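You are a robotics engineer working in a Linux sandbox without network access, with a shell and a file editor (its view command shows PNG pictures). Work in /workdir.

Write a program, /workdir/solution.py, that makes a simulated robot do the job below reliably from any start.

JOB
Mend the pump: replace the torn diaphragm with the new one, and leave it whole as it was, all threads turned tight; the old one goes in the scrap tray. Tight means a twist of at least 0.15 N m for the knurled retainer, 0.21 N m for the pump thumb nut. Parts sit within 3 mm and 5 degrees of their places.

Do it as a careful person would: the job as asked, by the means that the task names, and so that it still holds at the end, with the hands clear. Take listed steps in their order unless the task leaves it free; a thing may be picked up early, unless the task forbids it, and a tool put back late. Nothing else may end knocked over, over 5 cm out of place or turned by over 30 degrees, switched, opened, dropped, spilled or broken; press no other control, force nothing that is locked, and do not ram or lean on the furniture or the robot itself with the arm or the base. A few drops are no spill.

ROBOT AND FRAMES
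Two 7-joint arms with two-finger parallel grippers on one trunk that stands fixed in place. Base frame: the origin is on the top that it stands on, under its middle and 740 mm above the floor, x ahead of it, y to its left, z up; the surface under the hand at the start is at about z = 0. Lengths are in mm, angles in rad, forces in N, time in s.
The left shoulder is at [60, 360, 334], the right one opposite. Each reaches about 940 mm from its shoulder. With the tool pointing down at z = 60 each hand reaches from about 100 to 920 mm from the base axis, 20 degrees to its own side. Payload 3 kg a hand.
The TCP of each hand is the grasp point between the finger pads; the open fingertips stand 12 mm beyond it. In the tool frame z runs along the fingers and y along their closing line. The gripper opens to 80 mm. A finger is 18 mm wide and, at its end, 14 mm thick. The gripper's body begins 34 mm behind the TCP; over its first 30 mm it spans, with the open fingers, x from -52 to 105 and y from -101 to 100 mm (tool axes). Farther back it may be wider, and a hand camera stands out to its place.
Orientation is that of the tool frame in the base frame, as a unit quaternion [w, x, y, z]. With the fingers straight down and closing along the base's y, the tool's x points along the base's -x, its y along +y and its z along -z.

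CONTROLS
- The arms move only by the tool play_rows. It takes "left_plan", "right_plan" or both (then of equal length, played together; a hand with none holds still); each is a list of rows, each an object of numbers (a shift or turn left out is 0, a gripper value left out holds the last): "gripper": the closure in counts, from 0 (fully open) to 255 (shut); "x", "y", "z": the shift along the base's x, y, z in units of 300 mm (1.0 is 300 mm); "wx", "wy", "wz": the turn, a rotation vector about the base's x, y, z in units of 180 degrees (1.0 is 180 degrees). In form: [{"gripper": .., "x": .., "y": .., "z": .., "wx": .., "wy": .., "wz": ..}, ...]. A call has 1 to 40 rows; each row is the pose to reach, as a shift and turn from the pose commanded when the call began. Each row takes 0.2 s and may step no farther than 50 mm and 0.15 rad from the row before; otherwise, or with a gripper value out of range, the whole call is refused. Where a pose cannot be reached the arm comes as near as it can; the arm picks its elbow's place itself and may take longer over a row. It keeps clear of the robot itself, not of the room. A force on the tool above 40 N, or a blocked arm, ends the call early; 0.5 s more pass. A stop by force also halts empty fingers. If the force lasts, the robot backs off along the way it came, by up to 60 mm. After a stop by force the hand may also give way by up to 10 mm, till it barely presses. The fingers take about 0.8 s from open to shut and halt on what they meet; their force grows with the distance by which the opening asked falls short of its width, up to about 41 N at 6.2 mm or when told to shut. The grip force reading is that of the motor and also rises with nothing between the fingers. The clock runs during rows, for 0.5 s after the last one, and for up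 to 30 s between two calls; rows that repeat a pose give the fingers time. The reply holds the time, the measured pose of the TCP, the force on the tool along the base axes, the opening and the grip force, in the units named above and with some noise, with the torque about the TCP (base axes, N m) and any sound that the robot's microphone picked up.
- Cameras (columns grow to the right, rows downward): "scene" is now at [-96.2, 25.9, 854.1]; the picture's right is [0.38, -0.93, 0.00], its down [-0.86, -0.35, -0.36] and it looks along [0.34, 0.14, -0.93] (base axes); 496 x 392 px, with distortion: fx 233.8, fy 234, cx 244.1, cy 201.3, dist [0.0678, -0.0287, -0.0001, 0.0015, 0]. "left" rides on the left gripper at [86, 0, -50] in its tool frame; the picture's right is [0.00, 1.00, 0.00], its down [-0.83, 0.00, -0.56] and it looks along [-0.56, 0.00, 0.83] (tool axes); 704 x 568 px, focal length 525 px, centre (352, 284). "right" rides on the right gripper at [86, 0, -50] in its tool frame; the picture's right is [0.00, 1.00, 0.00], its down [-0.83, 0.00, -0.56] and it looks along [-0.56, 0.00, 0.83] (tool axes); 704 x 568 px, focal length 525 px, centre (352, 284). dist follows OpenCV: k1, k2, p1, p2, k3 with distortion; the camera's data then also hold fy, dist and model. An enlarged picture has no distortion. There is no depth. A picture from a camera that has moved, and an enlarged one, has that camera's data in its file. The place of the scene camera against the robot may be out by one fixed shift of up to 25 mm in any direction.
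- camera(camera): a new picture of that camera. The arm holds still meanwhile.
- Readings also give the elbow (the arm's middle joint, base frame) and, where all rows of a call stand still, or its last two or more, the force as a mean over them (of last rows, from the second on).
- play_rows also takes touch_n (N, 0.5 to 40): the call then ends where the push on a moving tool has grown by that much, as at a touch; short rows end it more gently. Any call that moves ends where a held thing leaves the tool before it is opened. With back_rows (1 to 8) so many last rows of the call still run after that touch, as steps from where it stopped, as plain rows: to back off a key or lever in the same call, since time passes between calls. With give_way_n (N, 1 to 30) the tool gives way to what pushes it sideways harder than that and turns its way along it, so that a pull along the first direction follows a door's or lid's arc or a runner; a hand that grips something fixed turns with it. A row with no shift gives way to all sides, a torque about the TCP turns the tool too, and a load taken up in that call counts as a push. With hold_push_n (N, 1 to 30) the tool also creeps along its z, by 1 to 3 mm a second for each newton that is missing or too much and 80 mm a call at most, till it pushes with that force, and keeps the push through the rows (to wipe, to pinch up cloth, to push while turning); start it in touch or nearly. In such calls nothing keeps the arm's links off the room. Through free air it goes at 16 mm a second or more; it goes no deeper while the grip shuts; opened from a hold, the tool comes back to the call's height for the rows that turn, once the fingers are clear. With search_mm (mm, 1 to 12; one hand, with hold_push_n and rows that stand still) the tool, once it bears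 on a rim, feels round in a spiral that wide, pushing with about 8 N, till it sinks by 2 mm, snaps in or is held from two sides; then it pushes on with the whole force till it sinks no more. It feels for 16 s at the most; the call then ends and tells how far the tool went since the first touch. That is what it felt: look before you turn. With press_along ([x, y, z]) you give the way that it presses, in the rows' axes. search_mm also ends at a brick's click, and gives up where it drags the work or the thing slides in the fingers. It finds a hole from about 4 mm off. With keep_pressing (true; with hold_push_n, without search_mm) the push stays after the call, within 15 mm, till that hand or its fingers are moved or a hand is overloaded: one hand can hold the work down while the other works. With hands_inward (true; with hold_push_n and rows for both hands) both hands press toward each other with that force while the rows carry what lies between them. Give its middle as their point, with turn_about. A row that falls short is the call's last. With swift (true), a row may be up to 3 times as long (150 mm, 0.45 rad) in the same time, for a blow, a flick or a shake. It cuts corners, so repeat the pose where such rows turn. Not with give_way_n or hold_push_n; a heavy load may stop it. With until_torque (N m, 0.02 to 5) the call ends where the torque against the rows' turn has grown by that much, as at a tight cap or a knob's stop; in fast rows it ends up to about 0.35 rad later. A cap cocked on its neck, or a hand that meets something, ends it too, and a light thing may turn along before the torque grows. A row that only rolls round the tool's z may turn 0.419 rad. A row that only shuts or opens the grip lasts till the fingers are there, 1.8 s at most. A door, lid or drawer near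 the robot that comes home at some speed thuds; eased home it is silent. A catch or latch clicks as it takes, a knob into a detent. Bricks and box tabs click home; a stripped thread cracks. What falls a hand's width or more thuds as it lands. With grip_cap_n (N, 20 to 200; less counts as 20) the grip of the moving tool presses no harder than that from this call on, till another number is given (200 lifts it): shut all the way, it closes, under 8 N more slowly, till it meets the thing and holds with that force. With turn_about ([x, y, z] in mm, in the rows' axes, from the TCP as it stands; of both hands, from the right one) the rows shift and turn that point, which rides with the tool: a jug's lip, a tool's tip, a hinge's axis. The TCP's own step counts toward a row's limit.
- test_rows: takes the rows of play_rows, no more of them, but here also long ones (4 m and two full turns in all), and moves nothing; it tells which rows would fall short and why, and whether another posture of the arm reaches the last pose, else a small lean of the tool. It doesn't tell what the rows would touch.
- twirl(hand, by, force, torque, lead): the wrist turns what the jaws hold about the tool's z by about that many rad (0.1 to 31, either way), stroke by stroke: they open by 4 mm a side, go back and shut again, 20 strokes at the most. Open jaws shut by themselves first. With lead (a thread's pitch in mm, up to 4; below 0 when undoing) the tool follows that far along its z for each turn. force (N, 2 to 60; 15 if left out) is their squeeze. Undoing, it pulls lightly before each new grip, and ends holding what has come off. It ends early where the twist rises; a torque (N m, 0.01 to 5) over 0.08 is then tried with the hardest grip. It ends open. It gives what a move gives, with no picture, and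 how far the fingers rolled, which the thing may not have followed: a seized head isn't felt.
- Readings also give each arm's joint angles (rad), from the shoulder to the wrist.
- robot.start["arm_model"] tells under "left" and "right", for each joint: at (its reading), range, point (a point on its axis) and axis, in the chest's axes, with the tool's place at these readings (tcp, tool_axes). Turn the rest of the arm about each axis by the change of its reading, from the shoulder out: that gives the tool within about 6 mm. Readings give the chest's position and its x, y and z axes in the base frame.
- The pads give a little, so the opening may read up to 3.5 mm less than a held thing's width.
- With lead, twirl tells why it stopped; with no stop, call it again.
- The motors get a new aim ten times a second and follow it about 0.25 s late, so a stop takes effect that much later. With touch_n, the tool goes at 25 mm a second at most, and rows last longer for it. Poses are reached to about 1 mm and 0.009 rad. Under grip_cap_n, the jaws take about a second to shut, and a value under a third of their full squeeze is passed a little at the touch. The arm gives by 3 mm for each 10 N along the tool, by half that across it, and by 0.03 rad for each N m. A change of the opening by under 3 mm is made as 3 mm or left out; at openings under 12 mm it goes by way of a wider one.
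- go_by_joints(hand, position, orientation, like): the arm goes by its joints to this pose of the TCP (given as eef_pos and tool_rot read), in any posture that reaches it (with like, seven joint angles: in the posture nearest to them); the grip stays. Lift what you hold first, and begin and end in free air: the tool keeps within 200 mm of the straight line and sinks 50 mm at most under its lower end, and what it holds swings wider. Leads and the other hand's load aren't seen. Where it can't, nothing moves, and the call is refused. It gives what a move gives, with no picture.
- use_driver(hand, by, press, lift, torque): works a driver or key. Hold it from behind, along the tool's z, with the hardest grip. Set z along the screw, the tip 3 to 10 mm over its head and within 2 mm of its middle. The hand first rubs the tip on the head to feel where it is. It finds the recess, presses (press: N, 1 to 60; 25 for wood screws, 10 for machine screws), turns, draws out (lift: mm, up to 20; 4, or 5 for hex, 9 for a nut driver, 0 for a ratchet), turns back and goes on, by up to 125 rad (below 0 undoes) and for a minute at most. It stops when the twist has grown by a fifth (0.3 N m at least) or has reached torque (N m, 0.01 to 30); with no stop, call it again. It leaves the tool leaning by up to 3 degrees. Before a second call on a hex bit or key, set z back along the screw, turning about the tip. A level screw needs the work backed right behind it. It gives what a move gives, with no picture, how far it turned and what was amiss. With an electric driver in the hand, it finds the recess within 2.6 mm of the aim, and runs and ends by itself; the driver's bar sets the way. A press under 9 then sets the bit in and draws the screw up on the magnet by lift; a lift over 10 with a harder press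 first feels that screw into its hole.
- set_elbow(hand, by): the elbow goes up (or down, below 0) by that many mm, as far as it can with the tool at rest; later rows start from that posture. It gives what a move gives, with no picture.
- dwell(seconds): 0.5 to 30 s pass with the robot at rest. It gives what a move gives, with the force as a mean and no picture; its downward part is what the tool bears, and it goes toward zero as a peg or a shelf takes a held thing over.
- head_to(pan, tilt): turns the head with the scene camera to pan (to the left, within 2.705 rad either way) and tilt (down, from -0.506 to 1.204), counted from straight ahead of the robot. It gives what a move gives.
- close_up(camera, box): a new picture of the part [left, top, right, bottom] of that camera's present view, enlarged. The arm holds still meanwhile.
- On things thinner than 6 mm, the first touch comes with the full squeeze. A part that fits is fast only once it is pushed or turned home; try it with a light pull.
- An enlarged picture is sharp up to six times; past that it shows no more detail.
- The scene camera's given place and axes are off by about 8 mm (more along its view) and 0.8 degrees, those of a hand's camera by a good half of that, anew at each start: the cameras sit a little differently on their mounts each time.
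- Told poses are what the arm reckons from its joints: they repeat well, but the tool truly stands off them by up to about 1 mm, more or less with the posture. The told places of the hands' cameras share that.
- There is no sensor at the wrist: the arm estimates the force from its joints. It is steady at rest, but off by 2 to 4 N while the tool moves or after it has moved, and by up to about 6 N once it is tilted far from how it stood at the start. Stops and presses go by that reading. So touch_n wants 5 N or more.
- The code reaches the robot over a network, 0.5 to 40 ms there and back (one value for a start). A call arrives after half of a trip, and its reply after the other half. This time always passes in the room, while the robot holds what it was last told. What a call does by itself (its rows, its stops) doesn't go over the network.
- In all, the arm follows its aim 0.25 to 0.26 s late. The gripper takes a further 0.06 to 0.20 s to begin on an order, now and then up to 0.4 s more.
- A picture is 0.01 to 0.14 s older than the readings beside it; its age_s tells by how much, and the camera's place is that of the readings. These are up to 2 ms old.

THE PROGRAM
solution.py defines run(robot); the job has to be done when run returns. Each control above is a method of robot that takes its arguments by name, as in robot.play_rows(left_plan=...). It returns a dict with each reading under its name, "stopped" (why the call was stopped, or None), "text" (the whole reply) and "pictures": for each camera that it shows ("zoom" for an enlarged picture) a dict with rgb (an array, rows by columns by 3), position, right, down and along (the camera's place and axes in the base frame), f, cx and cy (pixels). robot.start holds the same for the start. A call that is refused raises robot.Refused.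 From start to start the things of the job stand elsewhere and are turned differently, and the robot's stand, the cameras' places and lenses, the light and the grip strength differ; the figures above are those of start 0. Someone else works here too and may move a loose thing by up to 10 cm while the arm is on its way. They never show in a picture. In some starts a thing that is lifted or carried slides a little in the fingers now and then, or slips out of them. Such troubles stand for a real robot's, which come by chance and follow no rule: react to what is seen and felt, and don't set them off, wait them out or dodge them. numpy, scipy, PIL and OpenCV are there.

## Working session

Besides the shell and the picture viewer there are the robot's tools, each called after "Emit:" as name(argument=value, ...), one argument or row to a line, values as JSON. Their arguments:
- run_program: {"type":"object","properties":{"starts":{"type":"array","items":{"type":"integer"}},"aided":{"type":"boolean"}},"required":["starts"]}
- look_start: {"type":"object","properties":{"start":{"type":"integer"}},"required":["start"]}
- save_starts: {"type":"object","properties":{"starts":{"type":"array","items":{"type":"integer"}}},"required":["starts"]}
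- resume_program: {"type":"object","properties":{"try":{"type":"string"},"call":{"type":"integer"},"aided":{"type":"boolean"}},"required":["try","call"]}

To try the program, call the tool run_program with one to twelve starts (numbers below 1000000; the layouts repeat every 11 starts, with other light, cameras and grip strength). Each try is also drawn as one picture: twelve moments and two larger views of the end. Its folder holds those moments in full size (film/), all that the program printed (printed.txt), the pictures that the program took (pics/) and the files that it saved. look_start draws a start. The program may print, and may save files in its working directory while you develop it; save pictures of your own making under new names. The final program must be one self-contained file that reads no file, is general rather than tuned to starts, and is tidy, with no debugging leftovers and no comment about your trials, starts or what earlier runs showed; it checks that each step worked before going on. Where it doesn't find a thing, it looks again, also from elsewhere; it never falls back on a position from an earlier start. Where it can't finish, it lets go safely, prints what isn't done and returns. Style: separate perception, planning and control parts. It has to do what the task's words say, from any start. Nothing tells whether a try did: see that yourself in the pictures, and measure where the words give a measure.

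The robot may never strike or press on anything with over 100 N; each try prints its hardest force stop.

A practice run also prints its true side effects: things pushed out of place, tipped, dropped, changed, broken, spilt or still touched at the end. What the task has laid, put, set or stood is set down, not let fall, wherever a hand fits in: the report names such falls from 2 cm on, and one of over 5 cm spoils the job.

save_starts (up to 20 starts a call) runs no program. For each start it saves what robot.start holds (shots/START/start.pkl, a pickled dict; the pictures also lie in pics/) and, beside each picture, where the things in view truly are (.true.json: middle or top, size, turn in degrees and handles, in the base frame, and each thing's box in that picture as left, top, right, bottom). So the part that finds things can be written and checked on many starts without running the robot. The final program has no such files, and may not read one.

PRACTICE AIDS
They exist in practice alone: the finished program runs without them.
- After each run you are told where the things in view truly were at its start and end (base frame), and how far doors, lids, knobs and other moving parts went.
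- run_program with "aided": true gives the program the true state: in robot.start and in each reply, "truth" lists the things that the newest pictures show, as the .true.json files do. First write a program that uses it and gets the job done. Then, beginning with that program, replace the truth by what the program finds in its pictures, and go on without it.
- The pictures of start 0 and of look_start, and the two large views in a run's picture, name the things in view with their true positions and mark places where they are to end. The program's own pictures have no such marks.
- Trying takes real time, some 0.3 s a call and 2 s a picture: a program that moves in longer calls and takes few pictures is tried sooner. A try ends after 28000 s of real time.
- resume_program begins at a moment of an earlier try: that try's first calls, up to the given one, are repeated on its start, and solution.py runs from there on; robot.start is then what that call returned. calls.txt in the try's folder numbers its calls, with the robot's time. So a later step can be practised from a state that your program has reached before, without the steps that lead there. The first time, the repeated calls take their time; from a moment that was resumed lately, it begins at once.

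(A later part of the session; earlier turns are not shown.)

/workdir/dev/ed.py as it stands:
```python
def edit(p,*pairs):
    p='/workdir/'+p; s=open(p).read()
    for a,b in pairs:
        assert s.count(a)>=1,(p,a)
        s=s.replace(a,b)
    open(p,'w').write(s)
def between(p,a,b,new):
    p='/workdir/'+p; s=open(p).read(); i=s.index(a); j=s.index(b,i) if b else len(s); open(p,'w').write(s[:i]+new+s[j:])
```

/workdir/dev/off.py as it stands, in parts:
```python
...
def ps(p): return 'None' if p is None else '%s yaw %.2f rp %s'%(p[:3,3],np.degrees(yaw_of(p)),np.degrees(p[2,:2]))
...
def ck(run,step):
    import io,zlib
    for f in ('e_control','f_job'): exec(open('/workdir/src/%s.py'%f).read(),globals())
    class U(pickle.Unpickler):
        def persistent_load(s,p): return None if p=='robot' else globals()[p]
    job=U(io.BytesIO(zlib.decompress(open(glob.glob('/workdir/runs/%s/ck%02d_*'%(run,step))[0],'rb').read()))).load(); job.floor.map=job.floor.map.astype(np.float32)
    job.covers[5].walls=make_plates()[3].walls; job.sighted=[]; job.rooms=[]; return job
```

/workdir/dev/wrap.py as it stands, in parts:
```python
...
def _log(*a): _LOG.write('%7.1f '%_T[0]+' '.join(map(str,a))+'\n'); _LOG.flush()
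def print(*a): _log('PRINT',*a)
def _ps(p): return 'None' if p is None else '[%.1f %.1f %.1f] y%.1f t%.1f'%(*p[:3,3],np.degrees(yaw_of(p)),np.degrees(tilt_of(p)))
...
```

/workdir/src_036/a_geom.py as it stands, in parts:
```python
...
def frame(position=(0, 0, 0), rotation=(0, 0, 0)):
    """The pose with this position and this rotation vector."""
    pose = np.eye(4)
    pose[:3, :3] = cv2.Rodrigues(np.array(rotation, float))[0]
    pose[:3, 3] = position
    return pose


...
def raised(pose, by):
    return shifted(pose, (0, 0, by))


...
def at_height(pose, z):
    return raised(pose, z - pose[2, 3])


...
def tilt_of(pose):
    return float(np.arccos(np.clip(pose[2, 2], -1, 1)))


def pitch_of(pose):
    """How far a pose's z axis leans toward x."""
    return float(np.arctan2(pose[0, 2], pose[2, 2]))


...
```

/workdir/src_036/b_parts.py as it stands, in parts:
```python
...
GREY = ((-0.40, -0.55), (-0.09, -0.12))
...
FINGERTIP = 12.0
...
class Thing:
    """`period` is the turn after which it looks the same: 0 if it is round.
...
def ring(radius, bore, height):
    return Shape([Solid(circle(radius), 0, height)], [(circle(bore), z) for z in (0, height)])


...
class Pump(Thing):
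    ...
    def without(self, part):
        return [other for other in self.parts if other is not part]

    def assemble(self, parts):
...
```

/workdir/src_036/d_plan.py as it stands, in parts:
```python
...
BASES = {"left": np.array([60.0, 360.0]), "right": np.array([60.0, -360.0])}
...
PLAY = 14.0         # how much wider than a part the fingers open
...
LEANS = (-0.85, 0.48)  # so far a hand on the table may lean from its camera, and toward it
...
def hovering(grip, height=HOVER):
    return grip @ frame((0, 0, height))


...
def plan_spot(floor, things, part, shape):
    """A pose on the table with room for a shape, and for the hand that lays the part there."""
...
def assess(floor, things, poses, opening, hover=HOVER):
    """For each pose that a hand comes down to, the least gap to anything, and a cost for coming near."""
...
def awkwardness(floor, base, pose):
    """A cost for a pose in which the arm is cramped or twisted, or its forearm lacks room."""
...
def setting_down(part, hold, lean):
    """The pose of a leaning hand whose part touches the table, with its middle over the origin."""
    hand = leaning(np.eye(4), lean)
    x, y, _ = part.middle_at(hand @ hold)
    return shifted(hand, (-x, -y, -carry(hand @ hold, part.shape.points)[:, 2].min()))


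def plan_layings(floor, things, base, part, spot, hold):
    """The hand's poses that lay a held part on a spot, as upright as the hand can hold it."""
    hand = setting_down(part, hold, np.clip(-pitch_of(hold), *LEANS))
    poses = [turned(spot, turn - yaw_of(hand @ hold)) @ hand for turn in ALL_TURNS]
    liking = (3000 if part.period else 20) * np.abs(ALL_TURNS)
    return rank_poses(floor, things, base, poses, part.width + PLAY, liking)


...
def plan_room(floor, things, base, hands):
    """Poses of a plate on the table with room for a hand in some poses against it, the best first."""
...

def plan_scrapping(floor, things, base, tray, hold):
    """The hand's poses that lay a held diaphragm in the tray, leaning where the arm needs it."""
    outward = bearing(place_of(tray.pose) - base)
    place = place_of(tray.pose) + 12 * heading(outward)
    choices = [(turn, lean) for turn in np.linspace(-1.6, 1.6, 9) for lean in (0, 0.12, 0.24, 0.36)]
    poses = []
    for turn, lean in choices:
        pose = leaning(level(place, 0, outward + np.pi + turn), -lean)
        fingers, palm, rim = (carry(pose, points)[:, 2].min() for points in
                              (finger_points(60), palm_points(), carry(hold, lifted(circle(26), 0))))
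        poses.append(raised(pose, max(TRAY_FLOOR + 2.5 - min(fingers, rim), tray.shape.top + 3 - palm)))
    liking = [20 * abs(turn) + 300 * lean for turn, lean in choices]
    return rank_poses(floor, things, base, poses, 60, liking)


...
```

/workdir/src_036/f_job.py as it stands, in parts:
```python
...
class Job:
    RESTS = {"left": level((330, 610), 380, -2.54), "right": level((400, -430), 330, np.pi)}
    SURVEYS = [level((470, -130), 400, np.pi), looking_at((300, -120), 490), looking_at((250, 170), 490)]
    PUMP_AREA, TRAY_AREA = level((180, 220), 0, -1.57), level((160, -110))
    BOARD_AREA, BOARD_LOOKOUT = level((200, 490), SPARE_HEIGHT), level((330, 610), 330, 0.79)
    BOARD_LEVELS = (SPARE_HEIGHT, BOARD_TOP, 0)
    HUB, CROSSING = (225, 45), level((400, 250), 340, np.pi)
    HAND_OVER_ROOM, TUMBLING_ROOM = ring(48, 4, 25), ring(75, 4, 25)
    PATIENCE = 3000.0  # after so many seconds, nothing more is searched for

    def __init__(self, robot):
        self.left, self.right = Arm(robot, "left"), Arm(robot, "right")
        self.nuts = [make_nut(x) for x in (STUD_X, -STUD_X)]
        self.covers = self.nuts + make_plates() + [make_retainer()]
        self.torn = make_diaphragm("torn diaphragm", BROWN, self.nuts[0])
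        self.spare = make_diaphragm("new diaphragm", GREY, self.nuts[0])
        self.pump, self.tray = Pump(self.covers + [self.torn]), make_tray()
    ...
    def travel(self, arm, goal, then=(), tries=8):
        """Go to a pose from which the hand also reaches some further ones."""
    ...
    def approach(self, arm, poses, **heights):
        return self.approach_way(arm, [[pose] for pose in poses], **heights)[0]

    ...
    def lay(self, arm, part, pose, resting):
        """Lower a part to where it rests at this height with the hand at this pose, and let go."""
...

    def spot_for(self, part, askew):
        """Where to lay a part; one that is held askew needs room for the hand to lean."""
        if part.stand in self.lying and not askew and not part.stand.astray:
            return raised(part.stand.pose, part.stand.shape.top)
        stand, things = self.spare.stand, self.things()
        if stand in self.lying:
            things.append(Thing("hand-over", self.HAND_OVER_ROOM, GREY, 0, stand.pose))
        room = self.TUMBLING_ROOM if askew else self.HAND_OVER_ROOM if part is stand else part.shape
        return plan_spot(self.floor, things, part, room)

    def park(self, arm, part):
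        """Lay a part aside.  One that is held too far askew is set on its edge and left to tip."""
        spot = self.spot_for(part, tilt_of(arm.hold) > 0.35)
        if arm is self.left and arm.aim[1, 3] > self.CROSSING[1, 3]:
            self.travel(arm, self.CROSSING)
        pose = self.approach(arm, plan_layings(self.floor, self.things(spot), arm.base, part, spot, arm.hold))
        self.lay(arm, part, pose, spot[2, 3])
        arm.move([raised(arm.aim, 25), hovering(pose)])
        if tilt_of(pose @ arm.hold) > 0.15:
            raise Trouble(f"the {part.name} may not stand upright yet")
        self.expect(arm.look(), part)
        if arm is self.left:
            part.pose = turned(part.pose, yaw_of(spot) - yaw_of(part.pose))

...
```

```bash
cd /workdir && python3 - <<'EOF'
exec(open('dev/ed.py').read())
edit('src/d_plan.py',('''def plan_scrapping(''','''def plan_tippings(floor, things, base, part, hold):
    """The hand's poses that lay down a part that is held askew, leaning as far as there is room for."""
    upright = frame((0, 0, max(part.grip, FINGERTIP)))
    for limit in np.linspace(LEANS[0], -LEANS[1], 3):
        hand = setting_down(part, hold, np.clip(-pitch_of(hold), limit, LEANS[1]))
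        poses = [spot @ hand for spot in plan_room(floor, things, base, [hand, hovering(hand), upright])]
        gaps = assess(floor, things, poses, part.width + PLAY)[0]
        if gaps.max() > 4:
            break
    return [pose for pose, gap in zip(poses, gaps) if gap > min(gaps.max() - 1, 3)]


def plan_scrapping('''))
between('src/f_job.py','''    def spot_for(self, part, askew):''','''        self.lay(arm, part, pose, spot[2, 3])''','''    def spot_for(self, part):
        """Where to lay a part: on its stand, else on the table, clear of where the spare changes hands."""
        if part.stand in self.lying and not part.stand.astray:
            return raised(part.stand.pose, part.stand.shape.top)
        stand, things = self.spare.stand, self.things()
        if stand in self.lying:
            things.append(Thing("hand-over", self.HAND_OVER_ROOM, GREY, 0, stand.pose))
        return plan_spot(self.floor, things, part, self.HAND_OVER_ROOM if part is stand else part.shape)

    def park(self, arm, part):
        """Lay a part aside.  One that is held too far askew is set on its edge and left to tip."""
        spot = self.spot_for(part)
        poses = plan_layings(self.floor, self.things(spot), arm.base, part, spot, arm.hold)
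        cramped = assess(self.floor, self.things(spot), poses[:1], part.width + PLAY)[0] < 2
        if tilt_of(arm.hold) > (0.04 if cramped else 0.35):
            spot, poses = at_height(spot, 0), plan_tippings(self.floor, self.things(), arm.base, part, arm.hold)
        if arm is self.left and arm.aim[1, 3] > self.CROSSING[1, 3]:
            self.travel(arm, self.CROSSING)
        pose = self.approach(arm, poses)
''')
edit('src/f_job.py',("    HAND_OVER_ROOM, TUMBLING_ROOM = ring(48, 4, 25), ring(75, 4, 25)\n","    HAND_OVER_ROOM = ring(48, 4, 25)\n"))
EOF
grep -n "def park" -A22 src/f_job.py; cat dev/ed.py dev/x_drop3.py dev/wrap.py
```

```text
450:    def park(self, arm, part):
451-        """Lay a part aside.  One that is held too far askew is set on its edge and left to tip."""
452-        spot = self.spot_for(part)
453-        poses = plan_layings(self.floor, self.things(spot), arm.base, part, spot, arm.hold)
454-        cramped = assess(self.floor, self.things(spot), poses[:1], part.width + PLAY)[0] < 2
455-        if tilt_of(arm.hold) > (0.04 if cramped else 0.35):
456-            spot, poses = at_height(spot, 0), plan_tippings(self.floor, self.things(), arm.base, part, arm.hold)
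457-        if arm is self.left and arm.aim[1, 3] > self.CROSSING[1, 3]:
458-            self.travel(arm, self.CROSSING)
459-        pose = self.approach(arm, poses)
460-        self.lay(arm, part, pose, spot[2, 3])
461-        arm.move([raised(arm.aim, 25), hovering(pose)])
462-        if tilt_of(pose @ arm.hold) > 0.15:
463-            raise Trouble(f"the {part.name} may not stand upright yet")
464-        self.expect(arm.look(), part)
465-        if arm is self.left:
466-            part.pose = turned(part.pose, yaw_of(spot) - yaw_of(part.pose))
467-
468-    def scrap(self, arm, part):
469-        things = [thing for thing in self.things() if thing is not self.tray]
470-        poses = plan_scrapping(self.floor, things, arm.base, self.tray, arm.hold)
471-        pose = inverse(self.tray.pose) @ self.approach(arm, poses, height=2 * HOVER, top=HOVER)
472-        lookout = arm.aim
def edit(p,*pairs):
    p='/workdir/'+p; s=open(p).read()
    for a,b in pairs:
        assert s.count(a)>=1,(p,a)
        s=s.replace(a,b)
    open(p,'w').write(s)
def between(p,a,b,new):
    p='/workdir/'+p; s=open(p).read(); i=s.index(a); j=s.index(b,i) if b else len(s); open(p,'w').write(s[:i]+new+s[j:])

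# ---- drop injection (development only) ----
_DROP=[None]; _RNG=[None]; _WATCH=[None,None]; _P=0.75; _MAXDROPS=2; _COUNT={}
_take0=Arm.take
def _take(s,part):
    _take0(s,part)
    if _RNG[0] is None: _RNG[0]=np.random.default_rng(int(abs(s.robot.start['pictures']['scene']['position'][0])*1000))
    g=_RNG[0]; _DROP[0]=None
    p=0.3 if part.dropped else 0.4 if part.name=='torn diaphragm' else 0.3 if s.side=='left' else 0.15
    if g.random()<p and _COUNT.get(id(part),0)<2 and not _INTURN[0]:
        _DROP[0]=int(g.integers(12,30) if part.name=='torn diaphragm' else g.integers(1,7) if g.random()<0.3 else g.integers(1,26 if s.side=='right' else 60))
def _WANT(s,part): return True
Arm.take=_take
_order0=Arm._order
def _order(s,control,**k):
    rows=k.get(s.side+'_plan')
    if control.__name__=='g' and _DROP[0] is not None and rows and s.held:
        if k.get('touch_n'): _DROP[0]=None
        elif _DROP[0]<len(rows):
            n=_DROP[0]; _DROP[0]=None; rows=(rows+[rows[-1]]*3)[:n+4]; rows=[dict(r) for r in rows]
            for r in rows[n:]: r['gripper']=255*(1-(s.held.width+5)/80)
            _COUNT[id(s.held)]=_COUNT.get(id(s.held),0)+1; _WATCH[:]=[s.held,None]
            r=rows[min(n+1,len(rows)-1)]; _log('DROP',s.held.name,np.round(s.aim[:3,3]+300*np.array([r['x'],r['y'],r['z']])))
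            _order0(s,control,**{s.side+'_plan':rows}); s.opening=s.held.width-8
            return 'the held thing left the tool'
        else: _DROP[0]-=len(rows)
    return _order0(s,control,**k)
Arm._order=_order
_look0=Arm.look
def _look(s):
    v=_look0(s); p=_WATCH[0]
    if p is not None:
        t=str([(t.get('centre'),t.get('yaw'),t.get('tilt'),t.get('foot_top_z')) for t in _TRUTH.get(_NAMES.get(p.name,p.name),[])])
        if t!=_WATCH[1]: _WATCH[1]=t; _log('WATCH',p.name,t)
    return v
Arm.look=_look

_TMAX=2150; _FLIP=[0]; _INTURN=[False]
_iud=is_upside_down
def is_upside_down(view,plate,pose):
    r=_iud(view,plate,pose)
    if plate.badge is not None:
        _log('BADGE',plate.name,r,_truth(plate))
        if not r and not _FLIP[0] and _RNG[0].random()<0.4: _FLIP[0]=1; _log('FORCED FLIP'); return True
    return r
_to=Job.turn_over
def _turn_over(s,arm,plate):
    _log('turn_over',plate.name); _INTURN[0]=True; _DROP[0]=None; _WATCH[:]=[plate,None]
    try: _to(s,arm,plate)
    finally: _INTURN[0]=False
Job.turn_over=_turn_over


# ---- development wrapper ----
import pickle as _pk, zlib as _z, base64 as _b, time as _time, traceback as _tb, builtins as _bi
_LOG=open('log.txt','w'); _T=[0.0]; _N=[0]; _TRUTH={}
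def _log(*a): _LOG.write('%7.1f '%_T[0]+' '.join(map(str,a))+'\n'); _LOG.flush()
def print(*a): _log('PRINT',*a)
def _ps(p): return 'None' if p is None else '[%.1f %.1f %.1f] y%.1f t%.1f'%(*p[:3,3],np.degrees(yaw_of(p)),np.degrees(tilt_of(p)))
class _Robot:
    def __init__(s,r): s.r=r; s.start=r.start; s.Refused=r.Refused
    def __getattr__(s,name):
        f=getattr(s.r,name)
        def g(**k):
            _N[0]+=1
            try: r=f(**k)
            except s.Refused as e: _log('   REFUSED',name,str(e)[:300]); raise
            _T[0]=r.get('t',_T[0])
            if _T[0]>_TMAX: raise Exception('sim time limit')
            if r.get('truth'):
                for n in {t['name'] for t in r['truth']}: _TRUTH[n]=[t for t in r['truth'] if t['name']==n]
            h=k.get('hand') or k.get('camera') or ('left' if 'left_plan' in k else 'right')
            if name=='camera': _log('   #%d camera'%_N[0],h)
            elif name=='test_rows':
                if 'every row' not in r['text']: _log('   #%d test'%_N[0],r['text'][:170].replace('\n',' '))
            else:
                q=r[h+'_tool_rot']; P=frame(r[h+'_eef_pos'],Rotation.from_quat(np.roll(q,-1)).as_rotvec())@Arm.TOOL
                extra=[l[:160] for l in r['text'].split('\n') if not l.startswith(('left_','right_','chest','t:','head pan','stopped','stops so far')) and 'joints allow' not in l]
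                _log('   #%d'%_N[0],name[:4],h[0],len(k.get(h+'_plan',[])),''.join(o[0] for o in k if o in('touch_n','until_torque')),_ps(P),'F',r[h+'_ft_force'],'Tz',r[h+'_torque'][2],'w',r[h+'_opening'],
                     (r['stopped'] or '')[:90],extra or '',r[h+'_joint angles'] if len(k.get(h+'_plan',[0]*99))>9 and not k.get('touch_n') and _JQ else '')
            return r
        return g
_JQ=True; _TMAX=2100
_NAMES={'pump':'pump body','thumb nut':'pump thumb nut','retainer':'knurled retainer','scrap tray':'pump scrap'}
def _truth(thing):
    ts=_TRUTH.get(_NAMES.get(thing.name,thing.name),[]); out=[]
    for t in ts:
        c=np.array((t.get('centre') or t.get('top'))[:2],float); y=np.radians(t['yaw'])
        if thing.name=='pump': c-=45*heading(y)
        if thing.name=='pump head': c+=10*heading(y+np.pi/2)
        out.append((distance(c,place_of(thing.pose)),'TRUTH [%.1f %.1f %s] y%.0f t%s'%(*c,t.get('foot_top_z',[0])[0],t['yaw'],t.get('tilt'))))
    return min(out)[1] if out else ''
def _wrap(cls,name,after=None):
    f=getattr(cls,name)
    def g(s,*a,**k):
        if not after: _log(name,*[x.name for x in a if hasattr(x,'name')])
        r=f(s,*a,**k)
        if after: after(s,a,r)
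        return r
    setattr(cls,name,g)
for _n in('survey','wheel','recover','review_pump','locate','take_off','pick_up','shove','pick_up_close','park','scrap','fit','push_home','inspect','retighten','finish'): _wrap(Job,_n)
for _n in('find','expect','measure'): _wrap(Job,_n,lambda s,a,r,n=_n:_log(' '+n,a[1].name,_ps(a[1].pose),_truth(a[1]),np.round(a[0].eye.mount[:3,3],1) if n!='expect' else ''))
_wrap(Job,'see_hold',lambda s,a,r:_log(' hold',_ps(a[0].hold),'->',_ps(a[0].pose@a[0].hold),_truth(a[0].held)))
_wrap(Arm,'take',lambda s,a,r:_log(' took',_ps(s.hold)))
for _n in('undo','start','do_up'): _wrap(Spanner,_n,lambda s,a,r,n=_n:_log(' '+n,r,'turns %.2f'%s.thread.turns))
_seek_near=seek_near
def seek_near(view,thing,guess,radius=12.0):
    s=_seek_near(view,thing,guess,radius); _log('   seek_near',thing.name,'None' if not s else _ps(s.pose)+' sup %.2f n %d'%(s.support,sum(m.expected for m in s.matches))); return s
_seek_fallen=seek_fallen
def seek_fallen(views,part,place,things):
    s=_seek_fallen(views,part,place,things); _log(' FALLEN',part.name,len(views),np.round(place),_ps(s.pose),'mid',np.round(carry(s.pose,(0,0,part.shape.top/2)),1),'sup %.2f'%s.support,'tint %.2f'%np.mean([v.coloured(part.colour,carry(s.pose,part.shape.core)) for v in views]),[(t.get('centre'),t.get('yaw'),t.get('tilt')) for t in _TRUTH.get(_NAMES.get(part.name,part.name),[])]); return s
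_hints=hints
def hints(view,thing,guess,radius,allowed=None):
    h=_hints(view,thing,guess,radius,allowed)
    if allowed: _log(' HINT',_ps(h[0].pose),'%.2f'%h[0].support)
    return h
class _Pickler(_pk.Pickler):
    def persistent_id(s,o):
        if isinstance(o,_Robot): return 'robot'
        if isinstance(o,type) and globals().get(o.__name__) is o: return o.__name__
def _save(job,i):
    import io; f=io.BytesIO(); m=job.floor.map; job.floor.map=np.clip(m,-120,120).round().astype(np.int8); _Pickler(f).dump(job); job.floor.map=m
    open('ck%02d_%d.bin'%(i,_N[0]),'wb').write(_z.compress(f.getvalue()))
def _load(robot,blob):
    import io
    class U(_pk.Unpickler):
        def persistent_load(s,p): return robot if p=='robot' else globals()[p]
    job=U(io.BytesIO(_z.decompress(_b.b64decode(blob)))).load(); job.floor.map=job.floor.map.astype(np.float32); return job
def run(robot):
    robot=_Robot(robot)
    if _RESUME: job=_load(robot,_RESUME[2]); _N[0]=_RESUME[1]
    else: job=Job(robot)
    steps=job.steps()
    try:
        for i,(name,step) in enumerate(steps):
            if _RESUME and i<_RESUME[0] or i in _SKIP: continue
            if i>=_UNTIL: break
            _log('STEP',i,name,'cpu %.0f'%_time.process_time())
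            if i: _save(job,i)
            step()
        else: print('The pump is mended.')
        _EXTRA(job)
    except Lost as e: print('Giving up at',i,name,e)
    except Exception: print(_tb.format_exc()); return
    if _UNTIL>50: job.finish()
    _log('END cpu %.0f'%_time.process_time())
def _EXTRA(job): pass
```

```bash
cd /workdir && cat > /tmp/h4.py <<'EOF'
exec(open('/workdir/dev/off.py').read())
base=BASES['right']
for R in ['035_start88','035_start90','035_start93','035_start95']:
    job=ck(R,7); part=job.covers[6]; job.pump.assemble(job.pump.without(part))
    for pitch in (0.85,1.4):
        hold=frame(rotation=(0,pitch,0))@frame((0,0,-part.grip))
        t0=time.time(); P=plan_tippings(job.floor,job.things(),base,part,hold)
        print(R,pitch,len(P),ps(P[0]),assess(job.floor,job.things(),P,40)[0].round(),[round(awkwardness(job.floor,base,p)) for p in P],'%.1fs'%(time.time()-t0))
EOF
python3 /tmp/h4.py > /tmp/o0.txt 2>&1 & timeout 500 python3 dev/mock2.py 3 1 | tail -32; wait; cat /tmp/o0.txt
```

```text
Trouble: slip pump head.
take off the pump head                        t 345 calls 120 cpu 3.4 [ 400. -137.   92.]
take off the head gasket                      t 366 calls 131 cpu 0.1 [ 400. -120.  105.]
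take off the valve plate                      t 387 calls 142 cpu 0.1 [ 400. -120.  117.]
Trouble: slip chamber plate.
take off the chamber plate                    t 457 calls 172 cpu 0.7 [ 400. -104.  128.]
take off the retainer                         t 566 calls 210 cpu 1.3 [ 520. -180.   95.]
Trouble: slip torn diaphragm.
scrap the torn diaphragm                      t 645 calls 241 cpu 0.9 [177. -83. 182.]
Trouble: slip new diaphragm.
fetch the new diaphragm                       t 746 calls 279 cpu 7.4 [ 400. -430.  330.]
fit the new diaphragm                         t 774 calls 293 cpu 0.1 [213. 108. 165.]
Trouble: slip retainer.
Trouble: the retainer is held askew.
fit the retainer                              t 1010 calls 386 cpu 4.8 [213. 108. 179.]
Trouble: slip chamber plate.
SHOVE
Trouble: the chamber plate had to be shoved into the open.
Trouble: the chamber plate is held askew.
Trouble: the chamber plate had to be turned over.
fit the chamber plate                         t 1427 calls 532 cpu 8.9 [213. 108. 179.]
fit the valve plate                           t 1454 calls 545 cpu 0.1 [213. 108. 191.]
fit the head gasket                           t 1480 calls 558 cpu 0.1 [213. 108. 192.]
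Trouble: slip pump head.
fit the pump head                             t 1591 calls 600 cpu 0.9 [213. 108. 205.]
fit the thumb nut                             t 1704 calls 642 cpu 0.1 [192. 147. 226.]
Trouble: slip thumb nut.
fit the thumb nut                             t 1880 calls 706 cpu 1.0 [234.  70. 226.]
check the twist of the thumb nut              t 1920 calls 728 cpu 0.0 [192. 147. 226.]
check the twist of the thumb nut              t 1960 calls 750 cpu 0.0 [234.  70. 226.]
put the pump back in its place                t 1999 calls 767 cpu 0.2 [293. 170. 400.]
2003.4000000002518 170
035_start88 0.85 5 [ 600. -100.   15.] yaw 105.00 rp [43.05  0.  ] [ 5. 17. 17.  9.  5.] [151, 329, 389, 5801, 16295] 4.1s
035_start88 1.4 6 [ 598.85 -105.71   19.63] yaw 105.00 rp [43.05  0.  ] [ 5. 18. 17.  9.  9.  6.] [147, 340, 394, 6565, 23234, 14619] 4.2s
035_start90 0.85 4 [ 621.11 -221.11   17.15] yaw -45.00 rp [35.35  0.  ] [ 6. 18.  6.  8.] [1887, 421, 4923, 5549] 8.3s
035_start90 1.4 4 [ 624.03 -224.03   19.9 ] yaw -45.00 rp [35.35  0.  ] [10. 14.  6. 10.] [1366, 424, 5606, 4538] 8.6s
035_start93 0.85 9 [ 611.35 -150.78   17.15] yaw -30.00 rp [35.35  0.  ] [ 5.  3.  7.  4. 10.  6.  5. 11. 27.] [1, 0, 2538, 7995, 476, 362, 1641, 1914, 2481] 8.6s
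035_start93 1.4 11 [ 614.94 -152.85   19.9 ] yaw -30.00 rp [35.35  0.  ] [ 8.  6.  4. 22.  9.  6.  4. 15. 10. 16. 30.] [0, 546, 0, 660, 6889, 753, 370, 250, 1264, 1335, 1871] 8.3s
035_start95 0.85 2 [ 620. -220.   15.] yaw -30.00 rp [43.05  0.  ] [19. 12.] [12959, 46233] 4.3s
035_start95 1.4 3 [ 613.85 -212.22   19.63] yaw -30.00 rp [43.05  0.  ] [16.  3. 17.] [12478, 100, 43830] 4.3s
```

```bash
cd /workdir && python3 - <<'EOF'
exec(open('dev/ed.py').read())
between('src/d_plan.py','def plan_tippings(','def plan_scrapping(','''def plan_tippings(floor, things, base, part, hold):
    """The hand's poses that lay down a part that is held askew, those that lean farthest first."""
    upright, poses = frame((0, 0, max(part.grip, FINGERTIP))), []
    for lean in np.unique(np.clip(-pitch_of(hold), np.linspace(LEANS[0], -LEANS[1], 3), LEANS[1])):
        hand = setting_down(part, hold, lean)
        poses += [spot @ hand for spot in plan_room(floor, things, base, [hand, hovering(hand), upright])]
    gaps = assess(floor, things, poses, part.width + PLAY)[0]
    return [pose for pose, gap in zip(poses, gaps) if gap > min(gaps.max() - 1, 3)]


''')
edit('src/f_job.py',('''        spot = self.spot_for(part)
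        poses = plan_layings(self.floor, self.things(spot), arm.base, part, spot, arm.hold)
        cramped = assess(self.floor, self.things(spot), poses[:1], part.width + PLAY)[0] < 2
        if tilt_of(arm.hold) > (0.04 if cramped else 0.35):
            spot, poses = at_height(spot, 0), plan_tippings(self.floor, self.things(), arm.base, part, arm.hold)
''','''        spot = self.spot_for(part)
        poses = plan_layings(self.floor, self.things(spot), arm.base, part, spot, arm.hold)
        cramped = assess(self.floor, self.things(spot), poses[:1], part.width + PLAY)[0] < 2
        if tilt_of(arm.hold) > (0.04 if cramped else 0.35):
            spot = at_height(spot, 0)
            poses = plan_tippings(self.floor, self.things(), arm.base, part, arm.hold)
'''))
s=open('dev/x_drop3.py').read()
s=s.replace("p=0.3 if part.dropped else 0.4 if part.name=='torn diaphragm' else 0.3 if s.side=='left' else 0.15","p=0.15 if part.dropped else 0.2 if part.name=='torn diaphragm' else 0.25 if s.side=='left' else 0.33 if part.thread else 0.1")
s=s.replace("_RNG[0].random()<0.4","_RNG[0].random()<0.1").replace("_TMAX=2150","_TMAX=2200")
s+='''
_pt=plan_tippings
def plan_tippings(floor,things,base,part,hold):
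    P=_pt(floor,things,base,part,hold); _log('TIPPINGS',part.name,_ps(hold),len(P),[_ps(p) for p in P[:3]],assess(floor,things,P[:3],part.width+PLAY)[0].round()); return P
'''
open('dev/x_drop4.py','w').write(s)
EOF
python3 /tmp/h4.py; python3 dev/build.py dev extra=dev/x_drop4.py && python3 -c "import ast;ast.parse(open('solution.py').read())" && grep -c . solution.py
```

```text
035_start88 0.85 28 [ 600. -100.   15.] yaw 105.00 rp [43.05  0.  ] [ 5. 17. 17.  9.  5. 18. 15.  5. 10. 18.  5.  4.  4. 24. 18. 17. 10. 16. 16. 26. 29. 20. 11. 12. 10. 11. 15. 10.] [151, 329, 389, 5801, 16295, 325, 1430, 0, 152, 10873, 509, 0, 10572, 9695, 11898, 379, 296, 1886, 250, 1919, 725, 97, 41, 556, 454, 137, 5394, 0] 12.0s
035_start88 1.4 29 [ 598.85 -105.71   19.63] yaw 105.00 rp [43.05  0.  ] [ 5. 18. 17.  9.  9.  6. 19. 20. 11.  5. 21.  3. 28.  6.  7. 18. 17. 10. 11. 13. 17. 11. 20. 21. 31.  4. 13. 11. 16.] [147, 340, 394, 6565, 23234, 14619, 318, 1643, 156, 0, 8701, 46, 8897, 0, 18932, 10528, 372, 301, 866, 38, 248, 149, 1081, 96, 861, 569, 451, 3511, 9727] 11.6s
035_start90 0.85 7 [ 621.11 -221.11   17.15] yaw -45.00 rp [35.35  0.  ] [ 6. 18.  6.  8. 10. 10.  7.] [1887, 421, 4923, 5549, 240, 468, 44] 12.4s
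035_start90 1.4 7 [ 624.03 -224.03   19.9 ] yaw -45.00 rp [35.35  0.  ] [10. 14.  6. 10. 12. 10.  9.] [1366, 424, 5606, 4538, 238, 0, 458] 13.0s
035_start93 0.85 22 [ 600. -100.   15.] yaw 105.00 rp [43.05  0.  ] [ 4.  5.  3.  7.  4. 10.  6.  5. 11. 27.  9.  9.  7. 10.  9.  6. 27. 15.  7.  8. 15.  7.] [151, 1, 0, 2538, 7995, 476, 362, 1641, 1914, 2481, 0, 0, 6, 0, 67, 201, 0, 0, 16, 1444, 34, 365] 12.9s
035_start93 1.4 22 [598.85 -95.71  19.63] yaw 105.00 rp [43.05  0.  ] [ 4.  8.  6.  4. 22.  9.  6.  4. 15. 10. 16. 30. 13. 12. 10. 12. 12. 10. 18. 23. 10. 19.] [155, 0, 546, 0, 660, 6889, 753, 370, 250, 1264, 1335, 1871, 0, 0, 7, 0, 67, 200, 0, 0, 1229, 0] 12.7s
035_start95 0.85 22 [ 620. -220.   15.] yaw -30.00 rp [43.05  0.  ] [19. 12. 22. 29. 10. 25.  4.  9.  4. 22. 29. 25. 44. 27. 30. 34. 35. 39. 39. 11. 17. 30.] [12959, 46233, 1125, 255, 98, 8709, 802, 4498, 0, 18426, 234, 1628, 325, 4016, 462, 1041, 146, 3023, 546, 18, 91, 60] 12.7s
035_start95 1.4 26 [ 613.85 -212.22   19.63] yaw -30.00 rp [43.05  0.  ] [16.  3. 17. 23. 29. 11. 26.  3.  8.  3. 14. 16.  5. 23. 39. 23. 41. 35. 33. 34. 30. 13. 18. 44. 37. 28.] [12478, 100, 43830, 1700, 259, 101, 7726, 25, 774, 0, 2368, 0, 0, 16538, 242, 708, 323, 1454, 2508, 1338, 467, 16, 94, 154, 542, 238] 12.5s
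112490 bytes
2010
```

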